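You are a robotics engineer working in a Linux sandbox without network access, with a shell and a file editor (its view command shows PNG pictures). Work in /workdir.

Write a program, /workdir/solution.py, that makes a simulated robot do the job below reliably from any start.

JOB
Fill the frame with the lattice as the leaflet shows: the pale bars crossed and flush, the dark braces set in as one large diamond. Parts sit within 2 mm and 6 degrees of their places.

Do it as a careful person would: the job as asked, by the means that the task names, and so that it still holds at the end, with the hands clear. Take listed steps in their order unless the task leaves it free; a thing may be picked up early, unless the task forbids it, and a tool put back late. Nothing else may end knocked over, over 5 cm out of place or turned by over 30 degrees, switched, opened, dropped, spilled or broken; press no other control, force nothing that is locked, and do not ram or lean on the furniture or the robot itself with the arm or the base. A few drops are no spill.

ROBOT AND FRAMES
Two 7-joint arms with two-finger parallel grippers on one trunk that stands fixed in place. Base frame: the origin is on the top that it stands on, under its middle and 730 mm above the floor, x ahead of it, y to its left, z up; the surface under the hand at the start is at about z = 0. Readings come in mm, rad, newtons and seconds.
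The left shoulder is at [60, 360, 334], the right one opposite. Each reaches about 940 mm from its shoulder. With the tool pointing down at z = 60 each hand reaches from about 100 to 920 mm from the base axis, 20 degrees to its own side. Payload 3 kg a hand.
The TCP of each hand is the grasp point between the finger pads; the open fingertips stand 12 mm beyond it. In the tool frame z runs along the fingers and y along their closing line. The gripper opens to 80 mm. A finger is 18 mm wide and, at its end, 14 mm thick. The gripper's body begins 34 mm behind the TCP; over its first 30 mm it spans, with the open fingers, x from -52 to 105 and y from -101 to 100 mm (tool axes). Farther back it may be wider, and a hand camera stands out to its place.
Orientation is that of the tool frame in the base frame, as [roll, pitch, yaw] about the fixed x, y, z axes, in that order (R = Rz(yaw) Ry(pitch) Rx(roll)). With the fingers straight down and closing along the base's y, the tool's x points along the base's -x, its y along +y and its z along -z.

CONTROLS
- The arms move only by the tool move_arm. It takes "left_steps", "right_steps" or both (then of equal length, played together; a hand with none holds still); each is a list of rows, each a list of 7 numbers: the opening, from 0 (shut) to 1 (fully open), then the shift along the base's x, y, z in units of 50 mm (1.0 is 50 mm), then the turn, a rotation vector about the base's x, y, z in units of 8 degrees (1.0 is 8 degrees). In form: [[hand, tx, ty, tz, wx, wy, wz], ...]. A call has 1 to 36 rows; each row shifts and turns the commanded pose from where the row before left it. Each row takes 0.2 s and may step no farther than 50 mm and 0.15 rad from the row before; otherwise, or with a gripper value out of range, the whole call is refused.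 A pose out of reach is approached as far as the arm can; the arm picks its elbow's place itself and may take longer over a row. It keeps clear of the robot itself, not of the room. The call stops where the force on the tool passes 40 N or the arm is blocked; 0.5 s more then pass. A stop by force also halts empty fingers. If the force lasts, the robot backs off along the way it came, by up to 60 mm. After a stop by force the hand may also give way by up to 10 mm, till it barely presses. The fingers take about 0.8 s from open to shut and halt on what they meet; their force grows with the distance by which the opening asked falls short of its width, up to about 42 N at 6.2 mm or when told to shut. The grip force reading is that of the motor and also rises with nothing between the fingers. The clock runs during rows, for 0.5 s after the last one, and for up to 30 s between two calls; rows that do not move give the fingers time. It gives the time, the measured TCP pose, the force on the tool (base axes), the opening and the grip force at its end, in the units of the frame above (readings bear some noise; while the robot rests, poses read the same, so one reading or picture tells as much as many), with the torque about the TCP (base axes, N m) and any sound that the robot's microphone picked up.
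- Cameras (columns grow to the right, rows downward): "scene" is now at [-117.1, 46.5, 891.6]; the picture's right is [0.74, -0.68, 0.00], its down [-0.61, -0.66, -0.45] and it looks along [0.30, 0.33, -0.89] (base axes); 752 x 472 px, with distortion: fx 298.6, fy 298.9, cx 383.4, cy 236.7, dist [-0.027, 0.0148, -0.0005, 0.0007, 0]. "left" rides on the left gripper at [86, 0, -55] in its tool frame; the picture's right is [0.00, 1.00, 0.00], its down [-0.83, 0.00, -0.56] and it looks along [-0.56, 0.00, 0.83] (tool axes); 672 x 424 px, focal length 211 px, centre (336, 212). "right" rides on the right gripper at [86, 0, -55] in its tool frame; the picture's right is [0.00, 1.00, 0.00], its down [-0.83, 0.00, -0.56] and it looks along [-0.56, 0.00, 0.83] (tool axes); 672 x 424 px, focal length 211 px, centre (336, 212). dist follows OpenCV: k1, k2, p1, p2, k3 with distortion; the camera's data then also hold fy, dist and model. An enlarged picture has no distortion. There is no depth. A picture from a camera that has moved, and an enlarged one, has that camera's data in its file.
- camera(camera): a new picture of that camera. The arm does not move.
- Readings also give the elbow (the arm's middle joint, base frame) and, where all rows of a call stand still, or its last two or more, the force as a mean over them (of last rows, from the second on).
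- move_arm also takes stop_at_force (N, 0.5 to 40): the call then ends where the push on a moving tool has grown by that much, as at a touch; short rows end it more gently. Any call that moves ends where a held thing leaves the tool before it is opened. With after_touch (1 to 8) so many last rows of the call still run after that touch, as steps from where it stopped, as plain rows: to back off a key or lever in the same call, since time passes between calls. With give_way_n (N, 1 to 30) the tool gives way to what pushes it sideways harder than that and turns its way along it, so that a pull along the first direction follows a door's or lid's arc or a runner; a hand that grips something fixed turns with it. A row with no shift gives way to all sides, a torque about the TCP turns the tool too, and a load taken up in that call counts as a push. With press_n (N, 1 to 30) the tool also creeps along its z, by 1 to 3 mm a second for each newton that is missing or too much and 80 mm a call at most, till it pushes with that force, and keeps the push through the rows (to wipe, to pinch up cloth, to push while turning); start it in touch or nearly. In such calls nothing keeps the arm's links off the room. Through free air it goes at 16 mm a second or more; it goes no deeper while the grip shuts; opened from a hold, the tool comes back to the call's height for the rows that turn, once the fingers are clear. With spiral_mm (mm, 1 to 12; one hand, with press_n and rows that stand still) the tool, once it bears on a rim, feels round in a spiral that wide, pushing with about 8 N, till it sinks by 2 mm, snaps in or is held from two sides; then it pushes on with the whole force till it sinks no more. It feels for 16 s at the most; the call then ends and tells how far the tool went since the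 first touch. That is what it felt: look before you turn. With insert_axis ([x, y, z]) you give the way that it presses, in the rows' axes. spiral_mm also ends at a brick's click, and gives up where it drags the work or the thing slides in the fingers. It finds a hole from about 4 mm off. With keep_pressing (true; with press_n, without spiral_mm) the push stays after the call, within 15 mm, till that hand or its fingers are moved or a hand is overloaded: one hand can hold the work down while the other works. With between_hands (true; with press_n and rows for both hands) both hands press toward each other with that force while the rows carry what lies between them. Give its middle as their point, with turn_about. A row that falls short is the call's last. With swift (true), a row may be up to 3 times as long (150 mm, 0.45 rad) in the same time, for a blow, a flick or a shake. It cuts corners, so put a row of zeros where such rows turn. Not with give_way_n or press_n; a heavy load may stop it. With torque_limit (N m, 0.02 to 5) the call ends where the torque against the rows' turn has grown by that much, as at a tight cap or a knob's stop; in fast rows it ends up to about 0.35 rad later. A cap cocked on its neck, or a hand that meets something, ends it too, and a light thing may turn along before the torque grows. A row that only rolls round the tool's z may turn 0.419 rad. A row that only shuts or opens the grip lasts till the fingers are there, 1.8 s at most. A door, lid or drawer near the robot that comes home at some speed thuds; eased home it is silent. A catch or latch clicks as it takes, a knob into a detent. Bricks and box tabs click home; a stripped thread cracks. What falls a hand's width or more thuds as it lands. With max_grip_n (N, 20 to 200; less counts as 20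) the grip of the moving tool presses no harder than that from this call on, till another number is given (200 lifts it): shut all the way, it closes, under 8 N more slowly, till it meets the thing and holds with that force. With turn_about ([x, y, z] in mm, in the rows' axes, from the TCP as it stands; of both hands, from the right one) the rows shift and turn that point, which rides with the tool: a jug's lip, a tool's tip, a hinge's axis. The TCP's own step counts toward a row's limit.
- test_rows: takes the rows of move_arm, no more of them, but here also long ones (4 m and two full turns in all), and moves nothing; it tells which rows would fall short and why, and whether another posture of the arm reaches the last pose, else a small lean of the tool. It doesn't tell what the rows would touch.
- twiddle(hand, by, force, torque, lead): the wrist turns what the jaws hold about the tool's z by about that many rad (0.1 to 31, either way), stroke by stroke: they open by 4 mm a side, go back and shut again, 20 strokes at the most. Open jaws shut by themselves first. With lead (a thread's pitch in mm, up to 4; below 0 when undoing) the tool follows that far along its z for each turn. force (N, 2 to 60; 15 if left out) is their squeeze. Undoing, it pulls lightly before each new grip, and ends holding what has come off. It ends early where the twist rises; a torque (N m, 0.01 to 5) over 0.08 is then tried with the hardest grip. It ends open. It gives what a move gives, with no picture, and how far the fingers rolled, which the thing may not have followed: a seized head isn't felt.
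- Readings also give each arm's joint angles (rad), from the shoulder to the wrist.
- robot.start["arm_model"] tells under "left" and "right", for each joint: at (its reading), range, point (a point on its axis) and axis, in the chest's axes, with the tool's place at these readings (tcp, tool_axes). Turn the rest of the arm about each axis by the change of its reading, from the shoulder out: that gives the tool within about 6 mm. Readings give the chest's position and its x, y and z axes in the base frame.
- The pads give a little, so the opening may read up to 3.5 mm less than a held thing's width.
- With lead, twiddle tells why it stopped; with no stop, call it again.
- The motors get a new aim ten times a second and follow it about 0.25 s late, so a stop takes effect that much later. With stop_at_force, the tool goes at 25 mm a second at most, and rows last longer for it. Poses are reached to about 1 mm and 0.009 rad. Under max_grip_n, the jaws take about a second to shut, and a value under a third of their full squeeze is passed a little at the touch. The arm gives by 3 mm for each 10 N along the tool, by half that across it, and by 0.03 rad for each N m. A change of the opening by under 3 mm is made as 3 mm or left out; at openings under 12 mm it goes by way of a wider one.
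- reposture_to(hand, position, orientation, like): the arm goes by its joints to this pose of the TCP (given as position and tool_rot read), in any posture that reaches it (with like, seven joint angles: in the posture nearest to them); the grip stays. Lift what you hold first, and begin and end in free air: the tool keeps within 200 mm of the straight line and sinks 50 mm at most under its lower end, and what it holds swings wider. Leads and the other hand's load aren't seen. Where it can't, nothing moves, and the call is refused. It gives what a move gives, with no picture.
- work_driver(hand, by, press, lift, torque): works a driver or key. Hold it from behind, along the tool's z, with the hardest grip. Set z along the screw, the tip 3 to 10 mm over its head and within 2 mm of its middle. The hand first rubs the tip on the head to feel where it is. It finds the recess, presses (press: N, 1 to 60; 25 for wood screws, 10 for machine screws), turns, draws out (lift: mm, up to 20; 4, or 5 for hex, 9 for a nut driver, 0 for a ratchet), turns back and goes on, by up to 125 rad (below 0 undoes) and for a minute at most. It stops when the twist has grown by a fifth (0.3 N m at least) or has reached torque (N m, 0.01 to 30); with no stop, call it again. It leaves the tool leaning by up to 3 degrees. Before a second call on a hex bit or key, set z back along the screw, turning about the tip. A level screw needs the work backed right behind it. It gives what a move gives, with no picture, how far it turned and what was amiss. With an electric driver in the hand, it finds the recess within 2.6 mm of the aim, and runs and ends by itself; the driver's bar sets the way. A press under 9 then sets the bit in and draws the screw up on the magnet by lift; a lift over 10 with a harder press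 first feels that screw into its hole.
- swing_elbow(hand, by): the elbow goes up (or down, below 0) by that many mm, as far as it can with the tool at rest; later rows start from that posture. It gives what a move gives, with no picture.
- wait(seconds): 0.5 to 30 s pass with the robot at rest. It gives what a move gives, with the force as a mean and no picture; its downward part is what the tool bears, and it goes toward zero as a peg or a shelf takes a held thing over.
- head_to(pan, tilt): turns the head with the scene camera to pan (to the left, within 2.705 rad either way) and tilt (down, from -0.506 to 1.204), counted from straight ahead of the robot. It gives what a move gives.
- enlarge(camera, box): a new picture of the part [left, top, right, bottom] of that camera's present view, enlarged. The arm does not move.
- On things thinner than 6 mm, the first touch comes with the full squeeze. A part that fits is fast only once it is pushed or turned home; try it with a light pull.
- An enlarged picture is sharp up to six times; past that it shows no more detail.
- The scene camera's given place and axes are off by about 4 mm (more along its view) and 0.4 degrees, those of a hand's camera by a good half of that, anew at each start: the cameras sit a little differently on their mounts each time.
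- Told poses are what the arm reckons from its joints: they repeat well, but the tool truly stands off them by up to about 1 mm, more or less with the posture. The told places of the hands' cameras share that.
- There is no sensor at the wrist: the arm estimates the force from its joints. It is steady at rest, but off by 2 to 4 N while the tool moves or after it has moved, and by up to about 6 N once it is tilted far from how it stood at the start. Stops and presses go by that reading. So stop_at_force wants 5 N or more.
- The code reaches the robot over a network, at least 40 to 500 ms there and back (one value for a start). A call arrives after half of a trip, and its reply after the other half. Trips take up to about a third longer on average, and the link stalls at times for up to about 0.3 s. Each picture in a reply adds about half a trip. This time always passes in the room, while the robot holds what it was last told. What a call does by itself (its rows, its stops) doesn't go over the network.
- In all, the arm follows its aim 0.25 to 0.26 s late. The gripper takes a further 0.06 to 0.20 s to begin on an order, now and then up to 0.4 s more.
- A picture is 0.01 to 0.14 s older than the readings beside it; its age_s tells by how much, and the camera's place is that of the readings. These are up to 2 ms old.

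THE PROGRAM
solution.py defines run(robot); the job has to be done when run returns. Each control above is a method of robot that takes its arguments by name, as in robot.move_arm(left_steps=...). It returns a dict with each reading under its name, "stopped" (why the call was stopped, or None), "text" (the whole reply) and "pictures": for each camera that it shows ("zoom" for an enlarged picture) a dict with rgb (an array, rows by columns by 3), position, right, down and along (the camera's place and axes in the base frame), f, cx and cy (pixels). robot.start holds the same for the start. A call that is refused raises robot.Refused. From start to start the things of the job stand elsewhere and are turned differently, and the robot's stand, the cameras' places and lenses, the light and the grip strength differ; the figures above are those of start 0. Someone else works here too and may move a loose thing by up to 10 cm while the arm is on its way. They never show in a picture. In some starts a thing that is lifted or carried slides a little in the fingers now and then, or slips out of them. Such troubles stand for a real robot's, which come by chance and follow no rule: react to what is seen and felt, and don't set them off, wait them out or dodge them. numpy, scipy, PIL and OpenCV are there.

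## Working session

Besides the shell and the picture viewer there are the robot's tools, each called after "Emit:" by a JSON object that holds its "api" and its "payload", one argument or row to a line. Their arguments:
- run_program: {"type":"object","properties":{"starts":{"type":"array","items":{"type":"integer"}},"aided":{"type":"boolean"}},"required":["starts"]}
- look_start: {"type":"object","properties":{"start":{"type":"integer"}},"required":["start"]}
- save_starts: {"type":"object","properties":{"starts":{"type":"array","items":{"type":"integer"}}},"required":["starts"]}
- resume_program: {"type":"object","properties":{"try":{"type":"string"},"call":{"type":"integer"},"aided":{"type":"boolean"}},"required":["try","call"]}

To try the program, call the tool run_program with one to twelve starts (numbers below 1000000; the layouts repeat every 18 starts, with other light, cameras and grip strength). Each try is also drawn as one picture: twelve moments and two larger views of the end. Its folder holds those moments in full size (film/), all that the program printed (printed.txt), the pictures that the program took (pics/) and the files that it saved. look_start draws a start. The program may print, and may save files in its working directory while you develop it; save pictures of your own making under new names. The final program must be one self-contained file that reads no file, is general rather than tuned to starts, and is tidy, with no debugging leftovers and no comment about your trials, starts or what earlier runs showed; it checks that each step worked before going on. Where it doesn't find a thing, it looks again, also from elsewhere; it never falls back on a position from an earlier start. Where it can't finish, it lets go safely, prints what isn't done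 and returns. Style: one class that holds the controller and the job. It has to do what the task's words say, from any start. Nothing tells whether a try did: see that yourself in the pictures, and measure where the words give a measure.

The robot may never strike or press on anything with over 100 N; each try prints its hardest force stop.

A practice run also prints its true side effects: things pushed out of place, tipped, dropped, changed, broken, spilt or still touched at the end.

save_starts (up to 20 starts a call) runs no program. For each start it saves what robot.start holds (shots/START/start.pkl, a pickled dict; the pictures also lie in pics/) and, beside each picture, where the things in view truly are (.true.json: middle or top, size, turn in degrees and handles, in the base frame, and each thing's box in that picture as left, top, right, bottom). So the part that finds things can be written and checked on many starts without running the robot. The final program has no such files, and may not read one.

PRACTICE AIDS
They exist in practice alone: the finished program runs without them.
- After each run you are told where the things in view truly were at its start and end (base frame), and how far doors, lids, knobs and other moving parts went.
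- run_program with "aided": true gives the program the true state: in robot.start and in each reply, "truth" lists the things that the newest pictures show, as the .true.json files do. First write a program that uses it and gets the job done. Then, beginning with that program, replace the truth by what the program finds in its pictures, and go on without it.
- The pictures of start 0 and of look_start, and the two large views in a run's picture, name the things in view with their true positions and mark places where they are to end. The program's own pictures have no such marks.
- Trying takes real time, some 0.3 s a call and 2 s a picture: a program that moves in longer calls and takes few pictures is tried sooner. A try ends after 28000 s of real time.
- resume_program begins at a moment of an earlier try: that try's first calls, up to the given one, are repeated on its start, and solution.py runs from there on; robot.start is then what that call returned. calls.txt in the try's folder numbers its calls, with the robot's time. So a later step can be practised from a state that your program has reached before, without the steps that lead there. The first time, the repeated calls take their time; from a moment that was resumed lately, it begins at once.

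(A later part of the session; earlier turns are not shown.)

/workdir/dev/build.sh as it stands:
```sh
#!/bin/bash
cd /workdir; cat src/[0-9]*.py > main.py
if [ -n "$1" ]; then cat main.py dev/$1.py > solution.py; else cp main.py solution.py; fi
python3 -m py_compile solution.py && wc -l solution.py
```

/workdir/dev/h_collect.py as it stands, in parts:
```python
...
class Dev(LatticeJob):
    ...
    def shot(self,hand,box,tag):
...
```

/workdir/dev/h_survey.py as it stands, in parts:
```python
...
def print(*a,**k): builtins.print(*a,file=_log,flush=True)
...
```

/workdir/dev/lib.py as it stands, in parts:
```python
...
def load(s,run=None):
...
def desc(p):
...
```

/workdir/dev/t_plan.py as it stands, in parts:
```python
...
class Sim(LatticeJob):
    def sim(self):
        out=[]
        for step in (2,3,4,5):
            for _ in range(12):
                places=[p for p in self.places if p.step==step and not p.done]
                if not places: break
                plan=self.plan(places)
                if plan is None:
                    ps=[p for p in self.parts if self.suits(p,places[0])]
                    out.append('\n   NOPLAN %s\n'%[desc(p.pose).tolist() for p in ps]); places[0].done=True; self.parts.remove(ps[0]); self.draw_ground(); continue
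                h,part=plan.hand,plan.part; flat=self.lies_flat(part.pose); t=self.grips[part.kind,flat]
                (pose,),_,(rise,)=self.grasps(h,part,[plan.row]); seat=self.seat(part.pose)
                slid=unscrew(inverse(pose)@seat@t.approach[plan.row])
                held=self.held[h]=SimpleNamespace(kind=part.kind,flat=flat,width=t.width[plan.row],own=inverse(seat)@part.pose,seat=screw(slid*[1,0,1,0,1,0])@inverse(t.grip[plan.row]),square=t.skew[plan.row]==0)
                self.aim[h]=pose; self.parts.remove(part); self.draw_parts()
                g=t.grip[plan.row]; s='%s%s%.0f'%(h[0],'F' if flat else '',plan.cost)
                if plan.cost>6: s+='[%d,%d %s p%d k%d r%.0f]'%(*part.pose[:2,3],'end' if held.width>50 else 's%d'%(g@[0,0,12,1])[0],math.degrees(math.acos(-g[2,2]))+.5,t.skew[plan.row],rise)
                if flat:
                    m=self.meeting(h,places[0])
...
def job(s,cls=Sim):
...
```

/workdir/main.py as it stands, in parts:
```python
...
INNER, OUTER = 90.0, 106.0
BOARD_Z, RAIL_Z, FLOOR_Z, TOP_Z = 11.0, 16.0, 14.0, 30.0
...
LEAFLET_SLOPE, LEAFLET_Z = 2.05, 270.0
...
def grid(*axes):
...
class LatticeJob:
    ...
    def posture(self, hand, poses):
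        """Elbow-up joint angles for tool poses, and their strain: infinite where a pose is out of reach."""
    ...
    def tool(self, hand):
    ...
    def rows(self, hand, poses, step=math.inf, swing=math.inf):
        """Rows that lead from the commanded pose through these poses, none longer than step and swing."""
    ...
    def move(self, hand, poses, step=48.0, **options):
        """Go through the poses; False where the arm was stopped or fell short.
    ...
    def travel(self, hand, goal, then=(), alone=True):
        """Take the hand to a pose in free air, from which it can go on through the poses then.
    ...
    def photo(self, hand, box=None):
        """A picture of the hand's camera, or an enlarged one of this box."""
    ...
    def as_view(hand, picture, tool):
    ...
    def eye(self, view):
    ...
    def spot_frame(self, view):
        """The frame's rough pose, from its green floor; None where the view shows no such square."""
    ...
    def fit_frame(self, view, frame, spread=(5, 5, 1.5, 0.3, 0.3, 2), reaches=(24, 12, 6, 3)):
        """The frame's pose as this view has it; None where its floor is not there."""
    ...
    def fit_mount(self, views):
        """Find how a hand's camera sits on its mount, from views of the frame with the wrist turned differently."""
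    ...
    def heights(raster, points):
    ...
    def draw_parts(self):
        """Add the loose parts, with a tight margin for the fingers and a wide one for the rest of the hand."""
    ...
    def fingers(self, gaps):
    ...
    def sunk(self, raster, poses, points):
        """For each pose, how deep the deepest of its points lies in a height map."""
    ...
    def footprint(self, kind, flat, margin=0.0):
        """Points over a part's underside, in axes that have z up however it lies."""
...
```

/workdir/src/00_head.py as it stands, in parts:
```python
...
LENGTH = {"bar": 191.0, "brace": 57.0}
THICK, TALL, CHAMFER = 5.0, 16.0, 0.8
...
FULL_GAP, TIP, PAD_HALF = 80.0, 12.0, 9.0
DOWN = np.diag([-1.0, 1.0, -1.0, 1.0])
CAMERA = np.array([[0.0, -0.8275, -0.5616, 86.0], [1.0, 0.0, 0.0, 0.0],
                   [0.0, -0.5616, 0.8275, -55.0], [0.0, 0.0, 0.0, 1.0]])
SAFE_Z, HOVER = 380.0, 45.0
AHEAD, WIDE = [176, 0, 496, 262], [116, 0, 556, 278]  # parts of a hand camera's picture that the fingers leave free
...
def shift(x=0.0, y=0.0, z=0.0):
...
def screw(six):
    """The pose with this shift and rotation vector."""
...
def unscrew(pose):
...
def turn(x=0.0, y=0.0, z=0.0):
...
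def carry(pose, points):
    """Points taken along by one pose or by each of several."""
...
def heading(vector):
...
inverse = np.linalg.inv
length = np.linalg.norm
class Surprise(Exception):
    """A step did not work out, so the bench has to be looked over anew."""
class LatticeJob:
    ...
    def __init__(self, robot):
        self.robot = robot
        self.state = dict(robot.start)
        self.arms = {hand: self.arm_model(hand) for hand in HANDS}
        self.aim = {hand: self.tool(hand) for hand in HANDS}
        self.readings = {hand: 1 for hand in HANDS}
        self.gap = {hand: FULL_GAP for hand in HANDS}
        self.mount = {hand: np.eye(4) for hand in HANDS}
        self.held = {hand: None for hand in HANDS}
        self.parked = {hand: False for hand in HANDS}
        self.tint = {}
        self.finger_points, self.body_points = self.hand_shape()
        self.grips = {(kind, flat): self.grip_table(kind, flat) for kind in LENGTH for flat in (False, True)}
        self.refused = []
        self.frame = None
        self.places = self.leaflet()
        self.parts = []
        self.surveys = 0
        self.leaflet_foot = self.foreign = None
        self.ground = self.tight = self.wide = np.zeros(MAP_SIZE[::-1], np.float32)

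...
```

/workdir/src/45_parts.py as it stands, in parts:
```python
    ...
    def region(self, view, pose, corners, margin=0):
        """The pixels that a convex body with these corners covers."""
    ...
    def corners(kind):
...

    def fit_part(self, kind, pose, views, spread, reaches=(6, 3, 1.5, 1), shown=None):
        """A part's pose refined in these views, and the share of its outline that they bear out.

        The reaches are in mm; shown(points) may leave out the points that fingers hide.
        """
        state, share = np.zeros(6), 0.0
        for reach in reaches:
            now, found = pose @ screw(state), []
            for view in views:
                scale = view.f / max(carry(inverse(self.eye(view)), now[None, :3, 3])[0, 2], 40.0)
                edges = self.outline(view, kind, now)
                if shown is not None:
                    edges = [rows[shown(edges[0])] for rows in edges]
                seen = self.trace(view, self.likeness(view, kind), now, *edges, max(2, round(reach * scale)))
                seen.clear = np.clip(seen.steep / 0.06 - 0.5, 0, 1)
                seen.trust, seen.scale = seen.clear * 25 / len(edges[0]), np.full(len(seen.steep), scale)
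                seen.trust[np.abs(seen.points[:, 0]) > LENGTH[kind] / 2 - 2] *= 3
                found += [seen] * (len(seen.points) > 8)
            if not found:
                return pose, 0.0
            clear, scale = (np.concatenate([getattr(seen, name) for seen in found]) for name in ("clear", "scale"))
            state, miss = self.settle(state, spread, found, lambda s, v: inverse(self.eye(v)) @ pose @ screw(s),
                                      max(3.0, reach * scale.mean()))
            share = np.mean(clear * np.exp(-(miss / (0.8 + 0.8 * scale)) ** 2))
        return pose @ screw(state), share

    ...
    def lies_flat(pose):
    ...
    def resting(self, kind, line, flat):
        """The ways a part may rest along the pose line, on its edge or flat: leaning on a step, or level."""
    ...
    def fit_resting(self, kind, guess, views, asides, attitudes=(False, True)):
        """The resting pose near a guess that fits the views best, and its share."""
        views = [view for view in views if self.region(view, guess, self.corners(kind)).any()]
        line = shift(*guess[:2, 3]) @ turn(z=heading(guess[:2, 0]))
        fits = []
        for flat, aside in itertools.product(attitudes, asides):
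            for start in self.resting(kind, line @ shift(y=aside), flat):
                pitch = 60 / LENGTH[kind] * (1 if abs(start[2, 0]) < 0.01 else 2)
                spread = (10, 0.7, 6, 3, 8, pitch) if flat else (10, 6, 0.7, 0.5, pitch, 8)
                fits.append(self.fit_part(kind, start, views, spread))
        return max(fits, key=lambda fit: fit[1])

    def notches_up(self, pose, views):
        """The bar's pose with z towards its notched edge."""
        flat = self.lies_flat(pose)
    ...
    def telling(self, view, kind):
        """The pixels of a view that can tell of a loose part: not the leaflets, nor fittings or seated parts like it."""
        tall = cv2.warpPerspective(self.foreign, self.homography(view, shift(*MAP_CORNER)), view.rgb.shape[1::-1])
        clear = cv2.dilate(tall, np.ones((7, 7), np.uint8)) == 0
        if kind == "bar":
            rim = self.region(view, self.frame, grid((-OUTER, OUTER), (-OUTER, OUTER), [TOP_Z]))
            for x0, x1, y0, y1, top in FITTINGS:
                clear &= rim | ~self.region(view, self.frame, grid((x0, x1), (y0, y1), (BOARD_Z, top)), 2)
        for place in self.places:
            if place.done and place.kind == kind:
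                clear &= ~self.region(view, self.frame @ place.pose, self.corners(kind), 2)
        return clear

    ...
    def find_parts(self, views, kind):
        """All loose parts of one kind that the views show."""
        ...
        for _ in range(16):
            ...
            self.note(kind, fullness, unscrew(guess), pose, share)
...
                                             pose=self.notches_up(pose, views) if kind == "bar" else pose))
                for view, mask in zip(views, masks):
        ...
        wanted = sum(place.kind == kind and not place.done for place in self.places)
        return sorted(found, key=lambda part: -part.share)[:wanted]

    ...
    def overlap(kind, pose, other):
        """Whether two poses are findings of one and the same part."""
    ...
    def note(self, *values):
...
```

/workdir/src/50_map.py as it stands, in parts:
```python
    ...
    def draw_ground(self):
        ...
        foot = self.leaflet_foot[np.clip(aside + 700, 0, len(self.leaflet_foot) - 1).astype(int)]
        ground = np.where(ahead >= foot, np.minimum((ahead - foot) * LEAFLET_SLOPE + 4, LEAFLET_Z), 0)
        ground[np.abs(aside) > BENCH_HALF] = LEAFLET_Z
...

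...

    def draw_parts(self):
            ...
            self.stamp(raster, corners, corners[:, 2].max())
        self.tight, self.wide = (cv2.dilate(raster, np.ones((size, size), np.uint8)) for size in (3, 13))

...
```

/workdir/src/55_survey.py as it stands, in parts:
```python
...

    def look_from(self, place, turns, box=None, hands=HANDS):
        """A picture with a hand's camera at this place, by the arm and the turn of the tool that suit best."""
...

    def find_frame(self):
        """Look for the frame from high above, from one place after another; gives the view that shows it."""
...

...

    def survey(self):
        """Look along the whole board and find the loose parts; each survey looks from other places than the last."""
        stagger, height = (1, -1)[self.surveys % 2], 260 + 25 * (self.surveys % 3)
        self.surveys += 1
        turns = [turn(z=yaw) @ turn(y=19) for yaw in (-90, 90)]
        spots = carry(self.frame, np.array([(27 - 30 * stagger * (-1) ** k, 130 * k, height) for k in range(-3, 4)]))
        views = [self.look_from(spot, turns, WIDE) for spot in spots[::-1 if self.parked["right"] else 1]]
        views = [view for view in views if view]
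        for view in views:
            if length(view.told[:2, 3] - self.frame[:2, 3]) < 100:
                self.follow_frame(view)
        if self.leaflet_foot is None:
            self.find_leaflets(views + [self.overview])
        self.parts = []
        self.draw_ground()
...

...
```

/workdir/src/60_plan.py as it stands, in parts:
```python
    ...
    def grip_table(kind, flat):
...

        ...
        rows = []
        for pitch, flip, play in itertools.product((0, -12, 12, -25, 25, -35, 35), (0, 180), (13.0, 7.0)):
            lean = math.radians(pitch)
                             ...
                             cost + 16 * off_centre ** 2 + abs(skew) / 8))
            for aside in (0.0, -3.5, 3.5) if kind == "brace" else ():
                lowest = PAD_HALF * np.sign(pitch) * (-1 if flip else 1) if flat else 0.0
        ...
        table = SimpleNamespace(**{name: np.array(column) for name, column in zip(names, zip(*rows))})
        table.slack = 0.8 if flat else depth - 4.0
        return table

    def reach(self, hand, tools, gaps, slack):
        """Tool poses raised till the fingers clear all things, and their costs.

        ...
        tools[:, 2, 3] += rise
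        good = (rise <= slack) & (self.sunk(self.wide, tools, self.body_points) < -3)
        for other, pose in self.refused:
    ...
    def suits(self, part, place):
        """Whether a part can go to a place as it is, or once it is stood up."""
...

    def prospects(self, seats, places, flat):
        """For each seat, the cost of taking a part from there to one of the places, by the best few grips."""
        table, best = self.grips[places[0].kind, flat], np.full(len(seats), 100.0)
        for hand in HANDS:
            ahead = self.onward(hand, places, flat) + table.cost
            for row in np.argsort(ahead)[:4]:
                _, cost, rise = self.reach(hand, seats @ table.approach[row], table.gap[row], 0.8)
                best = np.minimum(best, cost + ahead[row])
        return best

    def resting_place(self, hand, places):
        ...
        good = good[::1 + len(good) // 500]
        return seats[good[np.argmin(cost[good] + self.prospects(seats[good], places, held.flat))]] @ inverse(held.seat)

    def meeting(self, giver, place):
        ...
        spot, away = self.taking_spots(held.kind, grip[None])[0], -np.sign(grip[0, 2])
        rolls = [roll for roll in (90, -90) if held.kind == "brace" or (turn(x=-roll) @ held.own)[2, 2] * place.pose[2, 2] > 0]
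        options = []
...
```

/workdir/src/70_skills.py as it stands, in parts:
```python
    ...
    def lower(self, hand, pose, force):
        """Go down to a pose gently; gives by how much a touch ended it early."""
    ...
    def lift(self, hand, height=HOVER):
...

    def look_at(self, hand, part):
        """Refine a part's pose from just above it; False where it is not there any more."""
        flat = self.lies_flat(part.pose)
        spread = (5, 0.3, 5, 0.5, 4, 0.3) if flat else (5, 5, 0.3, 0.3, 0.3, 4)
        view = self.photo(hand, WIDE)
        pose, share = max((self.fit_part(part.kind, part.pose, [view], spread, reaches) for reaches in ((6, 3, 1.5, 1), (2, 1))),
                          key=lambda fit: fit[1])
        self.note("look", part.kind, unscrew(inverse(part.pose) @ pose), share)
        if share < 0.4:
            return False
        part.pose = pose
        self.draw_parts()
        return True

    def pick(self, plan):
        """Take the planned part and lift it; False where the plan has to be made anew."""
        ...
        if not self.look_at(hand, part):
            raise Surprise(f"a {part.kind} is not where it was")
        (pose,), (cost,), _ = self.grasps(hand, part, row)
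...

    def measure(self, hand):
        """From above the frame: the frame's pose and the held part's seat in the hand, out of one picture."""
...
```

```bash
cd /workdir; python3 - <<'EOF'
def sub(f,a,b):
    s=open(f).read(); assert a in s,(f,a); open(f,'w').write(s.replace(a,b))
def between(f,a,b,new):
    s=open(f).read(); i=s.index(a); j=s.index(b,i) if b else len(s); open(f,'w').write(s[:i]+new+s[j:])
Q='src/45_parts.py'
sub(Q,'''        fits = []
        for flat, aside in itertools.product(attitudes, asides):
            for start in self.resting(kind, line @ shift(y=aside), flat):
                pitch = 60 / LENGTH[kind] * (1 if abs(start[2, 0]) < 0.01 else 2)
                spread = (10, 0.7, 6, 3, 8, pitch) if flat else (10, 6, 0.7, 0.5, pitch, 8)
                fits.append(self.fit_part(kind, start, views, spread))
        return max(fits, key=lambda fit: fit[1])
''','''        fits = []
        for flat, aside in itertools.product(attitudes, asides):
            for start in self.resting(kind, line @ shift(y=aside), flat):
                leans = self.seat(start)[2, 2] < 0.9999
                height, roll, pitch = np.array([0.7, 2 if flat else 0.5, 100 / LENGTH[kind]]) * (1 if leans else 0.02)
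                spread = (10, height, 6, roll, 8, pitch) if flat else (10, 6, height, roll, pitch, 8)
                pose, share = self.fit_part(kind, start, views, spread)
                fits.append((pose, share - 0.03 * leans))
        return max(fits, key=lambda fit: fit[1], default=(guess, 0.0))
''')
sub(Q,'''                if shown is not None:
                    edges = [rows[shown(edges[0])] for rows in edges]
''','''                keep = shown(edges[0]) if shown else self.in_sight(view, carry(now, edges[0]))
                edges = [rows[keep] for rows in edges]
                if keep.sum() < 9:
                    continue
''')
sub(Q,'''    def fit_part(self''','''    def in_sight(self, view, points):
        """Which points no step of the ground hides from a view."""
        rays = self.eye(view)[:3, 3] - points
        probes = points + rays / length(rays, axis=1, keepdims=True) * np.array([3.0, 6.0, 9.0, 13.0])[:, None, None]
        return (self.heights(self.ground, probes) < probes[..., 2] + 0.5).all(axis=0)

    def fit_part(self''')
sub(Q,'''            if share > 0.5 and not any(self.overlap(kind, pose, other.pose) for other in found):
                found.append(SimpleNamespace(kind=kind, share=share, tries=0,
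''','''            if share > 0.45 and share * fullness > 0.25 and not any(self.overlap(kind, pose, other.pose) for other in found):
                found.append(SimpleNamespace(kind=kind, score=share * fullness, tries=0,
''')
sub(Q,"-part.share","-part.score")
S='src/55_survey.py'
between(S,'    def look_from(','    def find_frame(','''    def look_from(self, place, turns, box=None):
        """A picture with a hand's camera at or near this place, by the arm and the turn of the tool that suit best."""
        ways = list(itertools.product(turns, (0, 45, 90)))
        poses = np.array([shift(*place) @ shift(out) @ spin @ DOWN @ shift(*-CAMERA[:3, 3]) for spin, out in ways])
        options = [(strain + 0.3 * self.parked[hand] + 0.03 * k + ways[k][1] / 30, hand, poses[k])
                   for hand in HANDS for k, strain in enumerate(self.posture(hand, poses)[1])]
        for cost, hand, pose in sorted(options, key=lambda option: option[0])[:4]:
            if cost < np.inf and self.travel(hand, pose):
                return self.photo(hand, box)
        return None

''')
between(S,'    def survey(','        for view in views:\n            if length','''    def survey(self):
        """Look along the whole board, and closely where a part was in doubt, and find the loose parts.

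        Each survey looks from other places than the last.
        """
        stagger, height = (1, -1)[self.surveys % 2], 260 + 25 * (self.surveys % 3)
        self.surveys += 1
        turns = [turn(z=yaw) @ turn(y=19) for yaw in (-90, 90)]
        spots = carry(self.frame, np.array([(27 - 30 * stagger * (-1) ** k, 130 * k, height) for k in range(-3, 4)]))
        shots = [(spot, turns) for spot in spots]
        shots += [((min(x, 450) - 25, y + aside, 200), turns + [turn(y=19)]) for x, y in self.doubts[-2:] for aside in (-50, 50)]
        shots.sort(key=lambda shot: shot[0][1], reverse=self.parked["right"])
        views = [view for view in (self.look_from(*shot, WIDE) for shot in shots) if view]
''')
sub('src/00_head.py',"        self.surveys = 0\n","        self.surveys, self.doubts = 0, []\n")
P='src/60_plan.py'
sub(P,"table.slack = 0.8 if flat else depth - 4.0","table.slack = 1.2 if flat else depth - 4.0")
sub(P,'''    def prospects(self, seats, places, flat):
        """For each seat, the cost of taking a part from there to one of the places, by the best few grips."""
''','''    def prospects(self, seats, places, flat, count):
        """For each seat, the cost of taking a part from there to one of the places, by the best so many grips."""
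''')
sub(P,"np.full(len(seats), 100.0)","np.full(len(seats), 1000.0)")
sub(P,'''            for row in np.argsort(ahead)[:4]:
                _, cost, rise = self.reach(hand, seats @ table.approach[row], table.gap[row], 0.8)
                best = np.minimum(best, cost + ahead[row])
''','''            ahead[(table.skew > 0) | (table.gap < table.width + 10)] = np.inf
            for row in np.argsort(ahead)[:count]:
                best = np.minimum(best, self.reach(hand, seats @ table.approach[row], table.gap[row], 1.2)[1] + ahead[row])
''')
sub(P,"self.prospects(seats[good], places, held.flat))","self.prospects(seats[good], places, held.flat, 4))")
sub(P,'''        rolls = [roll for''','''        if np.isnan(spot):
            return None
        rolls = [roll for''')
open(P,'a').write('''    def slide(self, part, places):
        """The hand and its two poses that drag a part under the shut fingertips to where a grip can take it.

        The part must be off the map. It follows the fingers only part of the way.
        """
        kind, flat, seat = part.kind, self.lies_flat(part.pose), self.seat(part.pose)
        ways = np.array([(far * math.cos(angle), far * math.sin(angle), 0, 0, 0, spin) for far in (8, 16, 30, 60, 110)
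                         for angle in np.arange(16) * math.pi / 8 + math.radians(heading(self.frame[:2, 0]))
                         for spin in np.array([0, -1, 1, -2, 2]) * 700 / LENGTH[kind]])

        def dragged(way):
            return shift(*seat[:3, 3]) @ screw(way) @ shift(*-seat[:3, 3])

        foot = self.footprint(kind, flat, -2.0)
        paths = np.array([[dragged(way * share) @ seat for share in (0.2, 0.4, 0.65, 0.85, 1.0)] for way in ways])
        free = self.sunk(self.tight, paths, foot).max(axis=1) < max(self.sunk(self.tight, seat, foot), 0) + 1.5
        if not free.any():
            return None
        ways = ways[free]
        costs = self.prospects(paths[free, 2], places, flat, 90) + length(ways, axis=1) / 20
        touches = np.array([seat @ shift(along * LENGTH[kind], aside, (THICK if flat else TALL) / 2) @ turn(z=yaw)
                            @ turn(y=pitch) @ DOWN @ shift(PAD_HALF * np.sign(pitch), 0, -TIP)
                            for along, aside, yaw, pitch in itertools.product(
                                (0, -0.2, 0.2, -0.38, 0.38), (0, -4, 4), range(0, 360, 30), (0, -12, 12, -25, 25))])
        awkward = length(touches[:, :2, 3] - seat[:2, 3], axis=1) * 4 / LENGTH[kind] + 20 * (1 + touches[:, 2, 2])
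        starts = {hand: self.reach(hand, touches, 0.0, 1.0)[1] + awkward for hand in HANDS}
        for way in ways[np.argsort(costs)[:min(12, np.sum(costs < 1000))]]:
            totals = np.array([starts[hand] + self.reach(hand, dragged(way) @ touches, 0.0, 1.0)[1] for hand in HANDS])
            arm, row = np.unravel_index(np.argmin(totals), totals.shape)
            if totals[arm, row] < np.inf:
                return HANDS[arm], touches[row], dragged(way) @ touches[row]
        return None

''')
K='src/70_skills.py'
between(K,'    def look_at(','    def pick(','''    def look_at(self, hand, part):
        """Refine a part's pose from just above it; False where it is not there, or not lying as was thought."""
        flat = self.lies_flat(part.pose)
        spread = (5, 0.05, 5, 0.05, 4, 0.05) if flat else (5, 5, 0.05, 0.05, 0.05, 4)
        view = self.photo(hand, WIDE)
        pose, share = max((self.fit_part(part.kind, part.pose, [view], spread, reaches) for reaches in ((6, 3, 1.5, 1), (2, 1))),
                          key=lambda fit: fit[1])
        self.note("look", part.kind, unscrew(inverse(part.pose) @ pose), share)
        if share < 0.4 or length(pose[:3, 3] - part.pose[:3, 3]) > 6:
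            return False
        part.pose = pose
        self.draw_parts()
        return True

''')
sub(K,'''            raise Surprise(f"a {part.kind} is not where it was")''','''            self.doubts.append(part.pose[:2, 3])
            raise Surprise(f"a {part.kind} is not where it was")''')
sub(K,'''    def measure(self''','''    def drag(self, places):
        """Drag a part that no grip can take out into the open; False where there is none, or no way."""
        for part in [part for part in self.parts if self.suits(part, places[0])]:
            self.parts.remove(part)
            self.draw_parts()
            for _ in range(4):
                hand, start, end = self.slide(part, places) or (None,) * 3
                if hand is None:
                    break
                self.gap[hand] = 0.0
                if self.travel(hand, shift(z=HOVER) @ start, then=[start, end]):
                    self.lower(hand, shift(z=2) @ start, 8)
                    self.move(hand, [shift(z=-2.8) @ start, shift(z=-2.8) @ end], step=4.0, stop_at_force=25)
                    self.lift(hand)
                    self.doubts.append(end[:2, 3])
                    self.survey()
                    return True
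            self.parts.append(part)
        return False

    def measure(self''')
sub('src/80_job.py','''        if plan is None:
            raise''','''        if plan is None:
            if self.drag(places):
                return
            raise''')
T='dev/t_plan.py'
sub(T,"""                    out.append('\\n   NOPLAN""","""                    part=ps[0]; self.parts.remove(part); self.draw_parts(); t0=time.time(); r=self.slide(part,places); self.parts.append(part)
                    if r:
                        mv=r[2]@inverse(r[1]); c=shift(*part.pose[:3,3]); w=unscrew(inverse(c)@mv@c); part.pose=c@screw(w*.7)@inverse(c)@part.pose; self.draw_parts()
                        out.append('DRAG(%s %s at %s %.0fs)'%(r[0],w[[0,1,5]].round(),r[1][:3,3].round(),time.time()-t0)); continue
                    out.append('\\n   NOPLAN""")
EOF
dev/build.sh;  export OMP_NUM_THREADS=1; (python3 dev/t_survey.py 0 1 2 5 7 11 14 15 16 >/tmp/p1.txt &  python3 dev/t_survey.py 3 4 6 8 9 10 12 13 17 > /tmp/p2.txt; wait); cat /tmp/p1.txt /tmp/p2.txt;  (python3 dev/t_plan.py 1 2 > /tmp/p1.txt 2>&1 &  python3 dev/t_plan.py 9 13 > /tmp/p2.txt 2>&1; wait); cat /tmp/p1.txt /tmp/p2.txt
```

```text
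1283 solution.py
0 n [6, 8] t 0.4 9.1 16
    brace rej 0.34 0.6 [310.7  13.7   2.5   2.6  -0.   90. ] err [-25.3  -9.3 -16.5] 11.6 -90 tilt 0
1 n [6, 8] t 0.3 12.1 22
    bar rej 0.51 0.63 [318.9 462.2  13.5   0.2   0.   90. ] err [  -7.1 -157.8   -5.5] -89.8 -90 tilt 180
    brace OK  0.92 0.64 [473.  254.1   8.  103.1   0.   -0. ] err [0.  1.1 0. ] 2.1 0 tilt 0
2 n [6, 8] t 0.3 7.2 14
5 n [6, 8] t 0.3 8.2 15
7 n [6, 8] t 0.3 8.5 15
11 n [6, 8] t 0.3 10.3 20
    brace rej 0.43 0.57 [ 287.2 -391.6   19.   178.9   -0.     0. ] err [-35.8  11.4   4. ] 83.9 16 tilt 16
    brace rej 0.37 0.53 [ 359.1 -391.7   19.   178.7    0.    -0. ] err [36.1 11.3  4. ] 83.7 16 tilt 16
    brace rej 0.33 0.81 [ 414.6 -104.    19.     0.2    0.     0. ] err [45.6 48.   0. ] -10.8 0 tilt 0
    brace rej 0.32 0.91 [349.9 -98.9  18.5   0.3   0.   90. ] err [-19.1  53.1  -0.5] -10.7 -90 tilt 0
14 n [6, 8] t 0.3 8.7 16
    bar OK  0.73 0.76 [458.5 270.2  24.   90.   -0.  180. ] err [-1.5  0.2  5. ] 0.0 0 tilt 180
    brace rej 0.38 0.51 [ 260.9 -391.6   19.    -0.4   -0.     0. ] err [11.9 -6.6 -0. ] 40.6 0 tilt 0
    brace rej 0.31 0.52 [ 320.  -391.5   19.     0.5    0.     0. ] err [ -7.  -53.5  -0. ] -27.5 0 tilt 0
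15 n [6, 8] t 0.2 8.3 15
16 n [6, 8] t 0.3 7.0 14
    bar OK  0.92 0.88 [177.6 470.7   9.5  68.8   3.4 -94.5] err [0.6 0.7 0.5] -0.2 -4 tilt 99
3 n [6, 8] t 0.3 8.1 14
4 n [6, 8] t 0.3 7.3 14
    bar OK  0.83 0.7 [187.   96.8  16.9 138.2  -5.2  -0.1] err [-1.  -2.2 -0.1] 0.2 -2 tilt 7
    brace OK  0.9 0.82 [ 198.6 -361.2   19.   137.4   -0.     0. ] err [-2.4 -0.2  0. ] 0.4 0 tilt 0
    brace OK  0.89 0.86 [ 296.8 -347.8   19.   117.3   -0.    -0. ] err [-2.2  0.2  0. ] 0.3 0 tilt 0
    brace OK  0.88 0.92 [ 461.9 -480.7   19.    23.9   -0.    -0. ] err [-2.1  0.3 -0. ] -0.1 0 tilt 0
    brace OK  0.85 0.81 [ 496.4 -432.6   19.    14.1   -0.     0. ] err [-2.6  0.4 -0. ] 0.1 0 tilt 0
6 n [6, 8] t 0.2 6.9 14
    brace OK  0.95 0.6 [ 185.7 -218.2    2.5  102.5    0.    90. ] err [-4.3  1.8 -5.5] -0.5 -90 tilt 0
    brace OK  0.66 0.91 [ 194.1 -314.9    8.    58.7    0.     0. ] err [ -8.9  -1.9 -11. ] -0.3 0 tilt 0
8 n [6, 8] t 0.2 8.5 15
    bar OK  0.63 0.77 [196.6 231.6  19.9  52.9   5.9  -0. ] err [0.6 0.6 1.9] -0.1 -4 tilt 10
9 n [6, 8] t 0.3 8.2 15
    brace rej 0.31 0.9 [273.4 150.4  16.5   0.1  -0.   90. ] err [36.4 86.4 -2.5] 70.1 -90 tilt 0
10 n [6, 8] t 0.3 8.8 16
12 n [6, 8] t 0.3 8.2 15
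    brace OK  0.85 0.75 [ 477.7 -301.3   22.   150.2    5.8    0.2] err [-0.3 -0.3  3. ] 0.2 -6 tilt 0
13 n [6, 8] t 0.2 8.6 17
    brace rej 0.43 0.96 [305.7 250.5  18.5   0.4   0.   90. ] err [-2.3 38.5 -0.5] 16.4 -90 tilt 0
    brace rej 0.42 0.73 [243.3 244.6  19.    0.3   0.    0. ] err [-64.7  32.6  -0. ] 16.3 0 tilt 0
    brace rej 0.4 0.64 [366.8 251.2  13.5   0.4   0.   90. ] err [58.8 39.2 -5.5] 16.4 -90 tilt 0
17 n [6, 8] t 0.2 8.8 15
    bar OK  0.99 0.86 [182.1 644.6  11.4  58.    3.8 -90.4] err [ 0.1 -0.4  0.4] 0.0 -7 tilt 97
1 12s l2 l3 l21[202,585 s23 p12 k0 r0]>(168,49) r0 | l2 l2 l2 | r0 r0 r0 r2 | r0 r0 r23[473,254 end p0 k0 r3]>(418,225) r0 lF68[473,366 end p12 k0 r0]>(417,494) lF47[417,500 s13 p25 k0 r0]>HO>(410,110) r0 |
2 11s r0 r23[301,126 s-84 p0 k0 r0]>(217,259) r0 DRAG(right [-21. -21.  -7.] at [182. 271.  17.] 1s) rF47[162,328 s-46 p25 k0 r0]>HO>(168,-153) l0 | r0 r0 r0 | l0 r0 l0 l0 | l0 l0 l0 l22[491,-114 end p0 k0 r0]>(443,-149) l0 |
9 12s l2 l3 DRAG(left [-21.  21.   4.] at [182. 596.  19.] 2s) lF47[163,541 s23 p25 k0 r0]>HO>(370,0) r0 | l1 l1 l2 | r0 r0 r0 r0 | r0 r0 r1 r22[490,229 end p0 k0 r0]>(468,125) r0 |
13 10s l2 l3 lF47[129,574 s23 p25 k0 r0]>HO>(346,0) r0 | l2 l2 l2 | r0 r0 r1 r2 | r0 r0 r0 
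   NOPLAN [[482.7, 367.3, 2.5, 72.1, -0.0, 90.0]]
 |
```

```bash
cd /workdir; cat > /tmp/v.py <<'EOF'
exec(open('/workdir/dev/t_plan.py').read().split("if __name__")[0])
J=job(13); part=[p for p in J.parts if abs(p.pose[1,3]-367)<5 and p.kind=='brace'][0]; J.parts=[]; J.draw_parts()
print(J.frame[0,3]+J.leaflet_foot[300:1200:50], J.frame[1,3]+np.arange(300,1200,50)-700)
for x in (469,472,476,482):
  for p in (12,16,20,25):
    T=shift(x,367,0.7)@turn(y=-p)@DOWN@shift(-9 if p else 0,0,-12)@shift(18,0,0)
    P=carry(T,J.body_points); w=np.argmax(J.heights(J.wide,P)-P[:,2])
    print(x,p,T[:3,3],J.sunk(J.tight,T[None],J.fingers(70)).round(1),J.sunk(J.wide,T,J.body_points).round(1),J.body_points[w],[J.posture(h,T)[1].round(1) for h in HANDS],J.posture('left',T)[0])
J,D,T=load(4); J.frame=J.spot_frame(D[0]['view'])
for h in HANDS:
    V=[d['view'] for d in D if d['tag']=='cal' and d['hand']==h]; print(h,J.fit_mount(V),unscrew(J.mount[h]),unscrew(J.frame))
    for d in D:
        if d['hand']==h and d['tag']!='wide':
            f=J.fit_frame(d['view'],J.frame)
            print('  ',d['tag'],d['view'].told[:3,3].round(),None if f is None else unscrew(f))
EOF
python3 /tmp/v.py
```

```text
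[595.97 595.97 595.97 595.97 595.97 502.97 501.97 497.97 498.97 495.97 495.97 497.97 496.97 513.97 595.97 595.97 595.97 595.97] [-49.94   0.06  50.06 100.06 150.06 200.06 250.06 300.06 350.06 400.06 450.06 500.06 550.06 600.06 650.06 700.06 750.06 800.06]
469 12 [457.7  367.    10.57] [14.] -24.3 [ 97. -14. -49.] [array([0.3]), array([inf])] [[-0.03  0.45  0.    2.76 -0.01 -0.27 -0.01]]
469 16 [457.04 367.     9.75] [15.3] -16.1 [ 97. -14. -49.] [array([0.5]), array([inf])] [[-0.03  0.48  0.    2.78 -0.01 -0.4  -0.01]]
469 20 [456.44 367.     8.9 ] [16.5] -7.8 [ 97. -14. -49.] [array([inf]), array([inf])] [[-0.03  0.53  0.01  2.79 -0.01 -0.53 -0.01]]
469 25 [455.77 367.     7.77] [17.9] 2.8 [ 97. -14. -49.] [array([inf]), array([inf])] [[-0.03  0.58  0.01  2.81 -0.01 -0.69 -0.02]]
472 12 [460.7  367.    10.57] [14.] -24.3 [ 97. -14. -49.] [array([0.3]), array([inf])] [[-0.03  0.45  0.    2.75 -0.01 -0.27 -0.01]]
472 16 [460.04 367.     9.75] [15.3] -16.1 [ 97. -14. -49.] [array([0.5]), array([inf])] [[-0.03  0.48  0.    2.77 -0.01 -0.39 -0.01]]
472 20 [459.44 367.     8.9 ] [16.5] -7.8 [ 97. -14. -49.] [array([inf]), array([inf])] [[-0.03  0.53  0.01  2.79 -0.01 -0.52 -0.01]]
472 25 [458.77 367.     7.77] [17.9] 2.8 [ 97. -14. -49.] [array([inf]), array([inf])] [[-0.03  0.58  0.01  2.8  -0.01 -0.68 -0.02]]
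476 12 [464.7  367.    10.57] [14.] -24.3 [ 97. -14. -49.] [array([0.3]), array([inf])] [[-0.03  0.45  0.    2.74 -0.01 -0.26 -0.01]]
476 16 [464.04 367.     9.75] [15.3] -16.1 [ 97. -14. -49.] [array([0.4]), array([inf])] [[-0.03  0.49  0.    2.76 -0.01 -0.38 -0.01]]
476 20 [463.44 367.     8.9 ] [16.5] -7.8 [ 97. -14. -49.] [array([0.8]), array([inf])] [[-0.03  0.53  0.01  2.78 -0.01 -0.51 -0.01]]
476 25 [462.77 367.     7.77] [17.9] 2.8 [ 97. -14. -49.] [array([inf]), array([inf])] [[-0.03  0.58  0.01  2.79 -0.01 -0.67 -0.02]]
482 12 [470.7  367.    10.57] [3.] -15.8 [-52.  35. -45.] [array([0.2]), array([inf])] [[-0.03  0.46  0.01  2.72 -0.01 -0.25 -0.01]]
482 16 [470.04 367.     9.75] [4.3] -16.1 [ 97. -14. -49.] [array([0.4]), array([inf])] [[-0.03  0.49  0.01  2.74 -0.01 -0.37 -0.01]]
482 20 [469.44 367.     8.9 ] [5.5] -7.8 [ 97. -14. -49.] [array([0.7]), array([inf])] [[-0.03  0.53  0.01  2.76 -0.01 -0.5  -0.01]]
482 25 [468.77 367.     7.77] [6.9] 2.8 [ 97. -14. -49.] [array([inf]), array([inf])] [[-0.03  0.58  0.01  2.78 -0.01 -0.65 -0.02]]
left True [-0.73  1.2   3.14  0.15  0.19  0.17] [ 343.13 -100.23    0.      0.      0.      0.25]
   cal [ 407. -161.  255.] [ 343.15 -100.21    0.2     0.12   -0.04    0.26]
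   cal [413. -52. 255.] [ 343.13 -100.22    0.     -0.09   -0.06    0.22]
   cal [307. -26. 255.] [ 343.18 -100.24   -0.08   -0.16    0.09    0.22]
   cal [ 263. -127.  254.] [ 343.09 -100.23   -0.15    0.03    0.13    0.27]
   sur [399. 289. 259.] None
right True [-2.41 -2.18  4.42  0.06  0.05  0.09] [ 342.18 -100.68    0.      0.      0.      0.01]
   cal [270. -54. 255.] [ 342.28 -100.9     0.06   -0.05    0.17   -0.  ]
   cal [ 285. -163.  255.] [ 342.05 -100.66   -0.31    0.16    0.25    0.02]
   cal [ 395. -168.  255.] [ 341.96 -100.68    0.14    0.11   -0.05    0.03]
   cal [418. -60. 255.] [ 342.34 -100.37    0.11   -0.09   -0.11    0.03]
   sur [ 399. -490.  260.] None
   sur [ 338. -360.  260.] None
   sur [ 398. -231.  261.] [ 341.54 -100.4    -0.05    0.02   -0.04    0.05]
   sur [ 338. -100.  261.] [ 342.46 -100.66   -0.1    -0.05    0.12    0.06]
   sur [399.  29. 260.] [ 342.45 -101.65   -0.03   -0.03    0.      0.16]
   sur [338. 160. 261.] None
```

```bash
cd /workdir; cat > /tmp/v.py <<'EOF'
exec(open('/workdir/dev/t_plan.py').read().split("if __name__")[0])
J=job(13); part=[p for p in J.parts if abs(p.pose[1,3]-367)<5 and p.kind=='brace'][0]; J.parts=[]; J.draw_parts()
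places=[p for p in J.places if p.step==5]
print(J.slide(part,places))
op=J.prospects
def pr(seats,*a):
    r=op(seats,*a); print(len(seats),np.sum(r<1000),[desc(s)[[0,1,3]].tolist() for s in seats[r<1000][:10]]); return r
J.prospects=pr
orr=J.reach
def re_(h,t,g,s):
    r=orr(h,t,g,s)
    if len(t)==900: print(h,np.sum(r[1]<np.inf),np.sum(r[2]<=1),end='; ')
    return r
J.reach=re_
J.slide(part,places)
EOF
python3 /tmp/v.py
```

```text
None
77 0 []
left 0 310; right 3 310; 
```

```bash
cd /workdir; python3 - <<'EOF'
def sub(f,a,b):
    s=open(f).read(); assert a in s,(f,a); open(f,'w').write(s.replace(a,b))
P='src/60_plan.py'
sub(P,"(0, -12, 12, -25, 25, -35, 35)","(0, -10, 10, -18, 18, -25, 25, -35, 35)")
sub(P,"(0, -12, 12, -25, 25))","(0, -10, 10, -18, 18, -30, 30))")
sub(P,"self.body_points) < -3)","self.body_points) < -2)")
sub(P,"(0.0, -3.5, 3.5)","(0.0, -4.0, 4.0)")
sub(P,"places, flat, 90)","places, flat, 130)")
sub('src/50_map.py',"for size in (3, 13)","for size in (3, 9)")
sub('src/50_map.py',"* LEAFLET_SLOPE + 4,","* LEAFLET_SLOPE + 3,")
Q='src/45_parts.py'
sub(Q,"fits.append((pose, share - 0.03 * leans))","""on_rails = not flat and carry(start, self.corners(kind))[:, 2].max() > BOARD_Z + TALL + 3
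                fits.append((pose, share - 0.03 * leans - 0.1 * on_rails))""")
sub(Q,'''        for place in self.places:
            if place.done and place.kind == kind:
''','''        else:
            for side in range(0, 360, 90):
                clear &= ~self.region(view, self.frame @ turn(z=side), grid([OUTER], (-OUTER, OUTER), (RAIL_Z, TOP_Z)))
        for place in self.places:
            if place.done and place.kind == kind:
''')
sub(Q,'''                seen.trust, seen.scale = seen.clear * 25 / len(edges[0]), np.full(len(seen.steep), scale)''','''                seen.trust, seen.scale = seen.clear * 25 / len(edges[0]), np.full(len(seen.steep), scale)
                seen.clear *= 1.0 if shown else keep.mean() ** 0.4''')
EOF
dev/build.sh;  export OMP_NUM_THREADS=1; (python3 dev/t_survey.py 0 1 2 5 7 11 14 15 16 >/tmp/p1.txt &  python3 dev/t_survey.py 3 4 6 8 9 10 12 13 17 > /tmp/p2.txt; wait); cat /tmp/p1.txt /tmp/p2.txt | grep -v "n \[6, 8\]";  (python3 dev/t_plan.py 1 2 > /tmp/p1.txt 2>&1 &  python3 dev/t_plan.py 13 > /tmp/p2.txt 2>&1; wait); cat /tmp/p1.txt /tmp/p2.txt
cat > dev/h_log.py <<'EOF'

import pickle, builtins, traceback, time as _time
np.set_printoptions(suppress=True,precision=1,linewidth=200)
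_log=open("log.txt","w")
def print(*a,**k):
    builtins.print(*a,file=_log,flush=True)
    if a and str(a[0]).startswith(("Done","Not done","Traceback")): builtins.print(*a)
class Dev(LatticeJob):
    n=0; truth=[]
    def note(self,*v):
        if v[0] in LENGTH: return
        def f(x):
            if isinstance(x,(float,np.floating)): return '%.2f'%x
            if isinstance(x,(tuple,list)): return '('+' '.join(f(y) for y in x)+')'
            if isinstance(x,np.ndarray): return '['+' '.join('%.1f'%y for y in x.ravel())+']'
            return str(x)
        print('%4.0f #%d'%(self.state['time'],self.n),*[f(x) for x in v])
    def photo(self,hand,box=None):
        r=self.robot.camera(camera=hand) if box is None else self.robot.enlarge(camera=hand,box=box)
        p=list(r['pictures'].values())[0]; self.n+=1; self.truth=r.get('truth') or []
        ok,jpg=cv2.imencode('.png',p['rgb'])
        pickle.dump(dict(hand=hand,pic={**p,'rgb':None},png=jpg,truth=r.get('truth'),tool=self.tool(hand),
             job={k:getattr(self,k) for k in ('frame','parts','leaflet_foot','mount','tint','held','places')}),open('v%03d.pkl'%self.n,'wb'))
        return self.as_view(hand,p,self.tool(hand))
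    def near(self,P):
        T=[t for t in self.truth if t['name'] in('notched bar','pointed brace')]
        if T:
            t=min(T,key=lambda t:length(t['centre']-P)); return (np.array(t['centre'])-P,t['yaw'],t['tilt'])
    def measure(self,hand):
        r=super().measure(hand)
        if self.truth: self.note('   truth-held',self.near((self.tool(hand)@r[1])[:3,3]))
        return r
    def survey(self):
        super().survey(); self.note('survey',[sum(p.kind==k for p in self.parts) for k in LENGTH],unscrew(self.frame))
    def travel(self,hand,goal,*a,**k):
        r=super().travel(hand,goal,*a,**k)
        if not r: self.note('REFUSED',hand,unscrew(goal))
        return r
    def move(self,hand,poses,*a,**k):
        r=super().move(hand,poses,*a,**k)
        if not r: self.note('   stop',hand,str(self.state['stopped'])[:60],self.tool(hand)[:3,3]-poses[-1][:3,3],self.state[hand+'_force'])
        return r
    def set_down(self,hand,places):
        super().set_down(hand,places); self.note('set_down',hand,self.parts[-1].pose[:3,3])
    def hand_over(self,giver,place):
        r=super().hand_over(giver,place); self.note('hand_over',giver,r); return r
def run(robot):
    try: Dev(robot).run()
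    except Exception: print(traceback.format_exc())
EOF
dev/build.sh h_log
```

```text
1288 solution.py
    brace OK  0.92 0.64 [473.  254.1   8.  103.1   0.   -0. ] err [0.  1.1 0. ] 2.1 0 tilt 0
    brace rej 0.43 0.57 [ 287.2 -391.6   19.   178.9   -0.     0. ] err [-35.8  11.4   4. ] 83.9 16 tilt 16
    brace rej 0.37 0.53 [ 359.1 -391.7   19.   178.7    0.    -0. ] err [36.1 11.3  4. ] 83.7 16 tilt 16
    brace rej 0.38 0.51 [ 260.9 -391.6   19.    -0.4   -0.     0. ] err [11.9 -6.6 -0. ] 40.6 0 tilt 0
    brace rej 0.31 0.52 [ 320.  -391.5   19.     0.5    0.     0. ] err [ -7.  -53.5  -0. ] -27.5 0 tilt 0
    bar OK  0.92 0.88 [177.6 470.7   9.5  68.8   3.4 -94.5] err [0.6 0.7 0.5] -0.2 -4 tilt 99
    bar OK  0.83 0.6 [187.   96.8  16.9 138.2  -5.2  -0.1] err [-1.  -2.2 -0.1] 0.2 -2 tilt 7
    brace OK  0.9 0.82 [ 198.6 -361.2   19.   137.4   -0.     0. ] err [-2.4 -0.2  0. ] 0.4 0 tilt 0
    brace OK  0.89 0.86 [ 296.8 -347.8   19.   117.3   -0.    -0. ] err [-2.2  0.2  0. ] 0.3 0 tilt 0
    brace OK  0.88 0.92 [ 461.9 -480.7   19.    23.9   -0.    -0. ] err [-2.1  0.3 -0. ] -0.1 0 tilt 0
    brace OK  0.85 0.81 [ 496.4 -432.6   19.    14.1   -0.     0. ] err [-2.6  0.4 -0. ] 0.1 0 tilt 0
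    brace OK  0.95 0.54 [ 185.7 -218.2    2.5  102.5    0.    90. ] err [-4.3  1.8 -5.5] -0.5 -90 tilt 0
    brace OK  0.59 0.76 [ 362.2 -499.6    8.    81.7    0.     0. ] err [-0.8  1.4 -8. ] 0.7 17 tilt 17
    bar OK  0.63 0.67 [196.6 231.6  19.9  52.9   5.9  -0. ] err [0.6 0.6 1.9] -0.1 -4 tilt 10
    brace OK  0.85 0.65 [ 477.7 -301.3   22.   150.2    5.8    0.2] err [-0.3 -0.3  3. ] 0.2 -6 tilt 0
    bar OK  0.99 0.86 [182.1 644.6  11.4  58.    3.8 -90.4] err [ 0.1 -0.4  0.4] 0.0 -7 tilt 97
1 13s l2 l2 l6 | l2 l2 l2 | r0 r0 r0 r2 | r0 r0 r23[473,254 end p0 k0 r3]>(418,225) r0 lF67[473,366 end p10 k0 r0]>(413,469) lF47[417,475 s13 p25 k0 r0]>HO>(435,135) r0 |
2 13s r0 r23[301,126 s-84 p0 k0 r0]>(217,259) r0 DRAG(right [-28. -12.  -0.] at [182. 277.  18.] 1s) rF48[158,335 s-69 p25 k0 r0]>HO>(168,-155) l0 | r0 r0 r0 | l0 r0 l0 l0 | l0 l0 l0 l22[491,-114 end p0 k0 r0]>(468,-124) l0 |
13 13s l2 l2 lF47[129,574 s23 p25 k0 r0]>HO>(346,0) r0 | l2 l2 l2 | r0 r0 r0 r2 | r0 r0 r0 DRAG(left [-11. -28.  25.] at [480. 356.  19.] 0s) lF69[474,347 end p10 k0 r0]>(417,497) lF47[417,500 s13 p25 k0 r0]>HO>(435,135) r0 |
1337 solution.py
```

Emit:
{"api": "run_program", "payload": {
  "starts": [12],
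  "aided": true
}}

```text
start 12: the program ran to its end; ended at 1039 s after 711 calls; force stops 6, the hardest at 40 N; side effects: none; picture: runs/018_start12/film.png
truly, at the start (base frame, mm): notched bar middle [191.0, 107.0, 17.0], turned 134.0 degrees; notched bar middle [292.0, 170.0, 19.0], turned -90.0 degrees; notched bar middle [502.0, 227.0, 19.0], turned 78.0 degrees; notched bar middle [376.0, 170.0, 19.0], turned -90.0 degrees; notched bar middle [418.0, 170.0, 19.0], turned -90.0 degrees; notched bar middle [460.0, 170.0, 19.0], turned -90.0 degrees; pointed brace middle [266.0, -437.0, 19.0], turned -163.0 degrees; pointed brace middle [331.0, -249.0, 19.0], turned 0.0 degrees; pointed brace middle [499.0, -170.0, 19.0], turned 146.0 degrees; pointed brace middle [478.0, -301.0, 19.0], turned -30.0 degrees; pointed brace middle [246.0, -374.0, 19.0], turned -147.0 degrees; pointed brace middle [292.0, -496.0, 17.0], turned 89.0 degrees; pointed brace middle [491.0, -422.0, 19.0], turned 123.0 degrees; pointed brace middle [442.0, -488.0, 19.0], turned 140.0 degrees; lattice panel leaflet middle [651.0, -81.0, 133.0], turned -89.0 degrees; split spindle middle [316.0, -685.0, 82.0], turned 10.0 degrees
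truly, at the end (base frame, mm): notched bar middle [296.0, -100.0, 22.0], turned 90.0 degrees; notched bar middle [343.0, -100.0, 22.0], turned -90.0 degrees; notched bar middle [389.0, -100.0, 22.0], turned 90.0 degrees; notched bar middle [343.0, -101.0, 22.0], turned 0.0 degrees; notched bar middle [343.0, -54.0, 22.0], turned 0.0 degrees; notched bar middle [343.0, -147.0, 22.0], turned 180.0 degrees; pointed brace middle [319.0, -170.0, 22.0], turned 135.0 degrees; pointed brace middle [366.0, -31.0, 22.0], turned -45.0 degrees; pointed brace middle [412.0, -77.0, 22.0], turned 135.0 degrees; pointed brace middle [274.0, -77.0, 22.0], turned 45.0 degrees; pointed brace middle [273.0, -124.0, 22.0], turned 135.0 degrees; pointed brace middle [366.0, -170.0, 22.0], turned 45.0 degrees; pointed brace middle [320.0, -31.0, 22.0], turned 45.0 degrees; pointed brace middle [412.0, -124.0, 22.0], turned -135.0 degrees; turned knob middle [275.0, -762.0, 193.0], turned -90.0 degrees; top rail middle [275.0, -880.0, 166.0], turned -90.0 degrees
Done.
```

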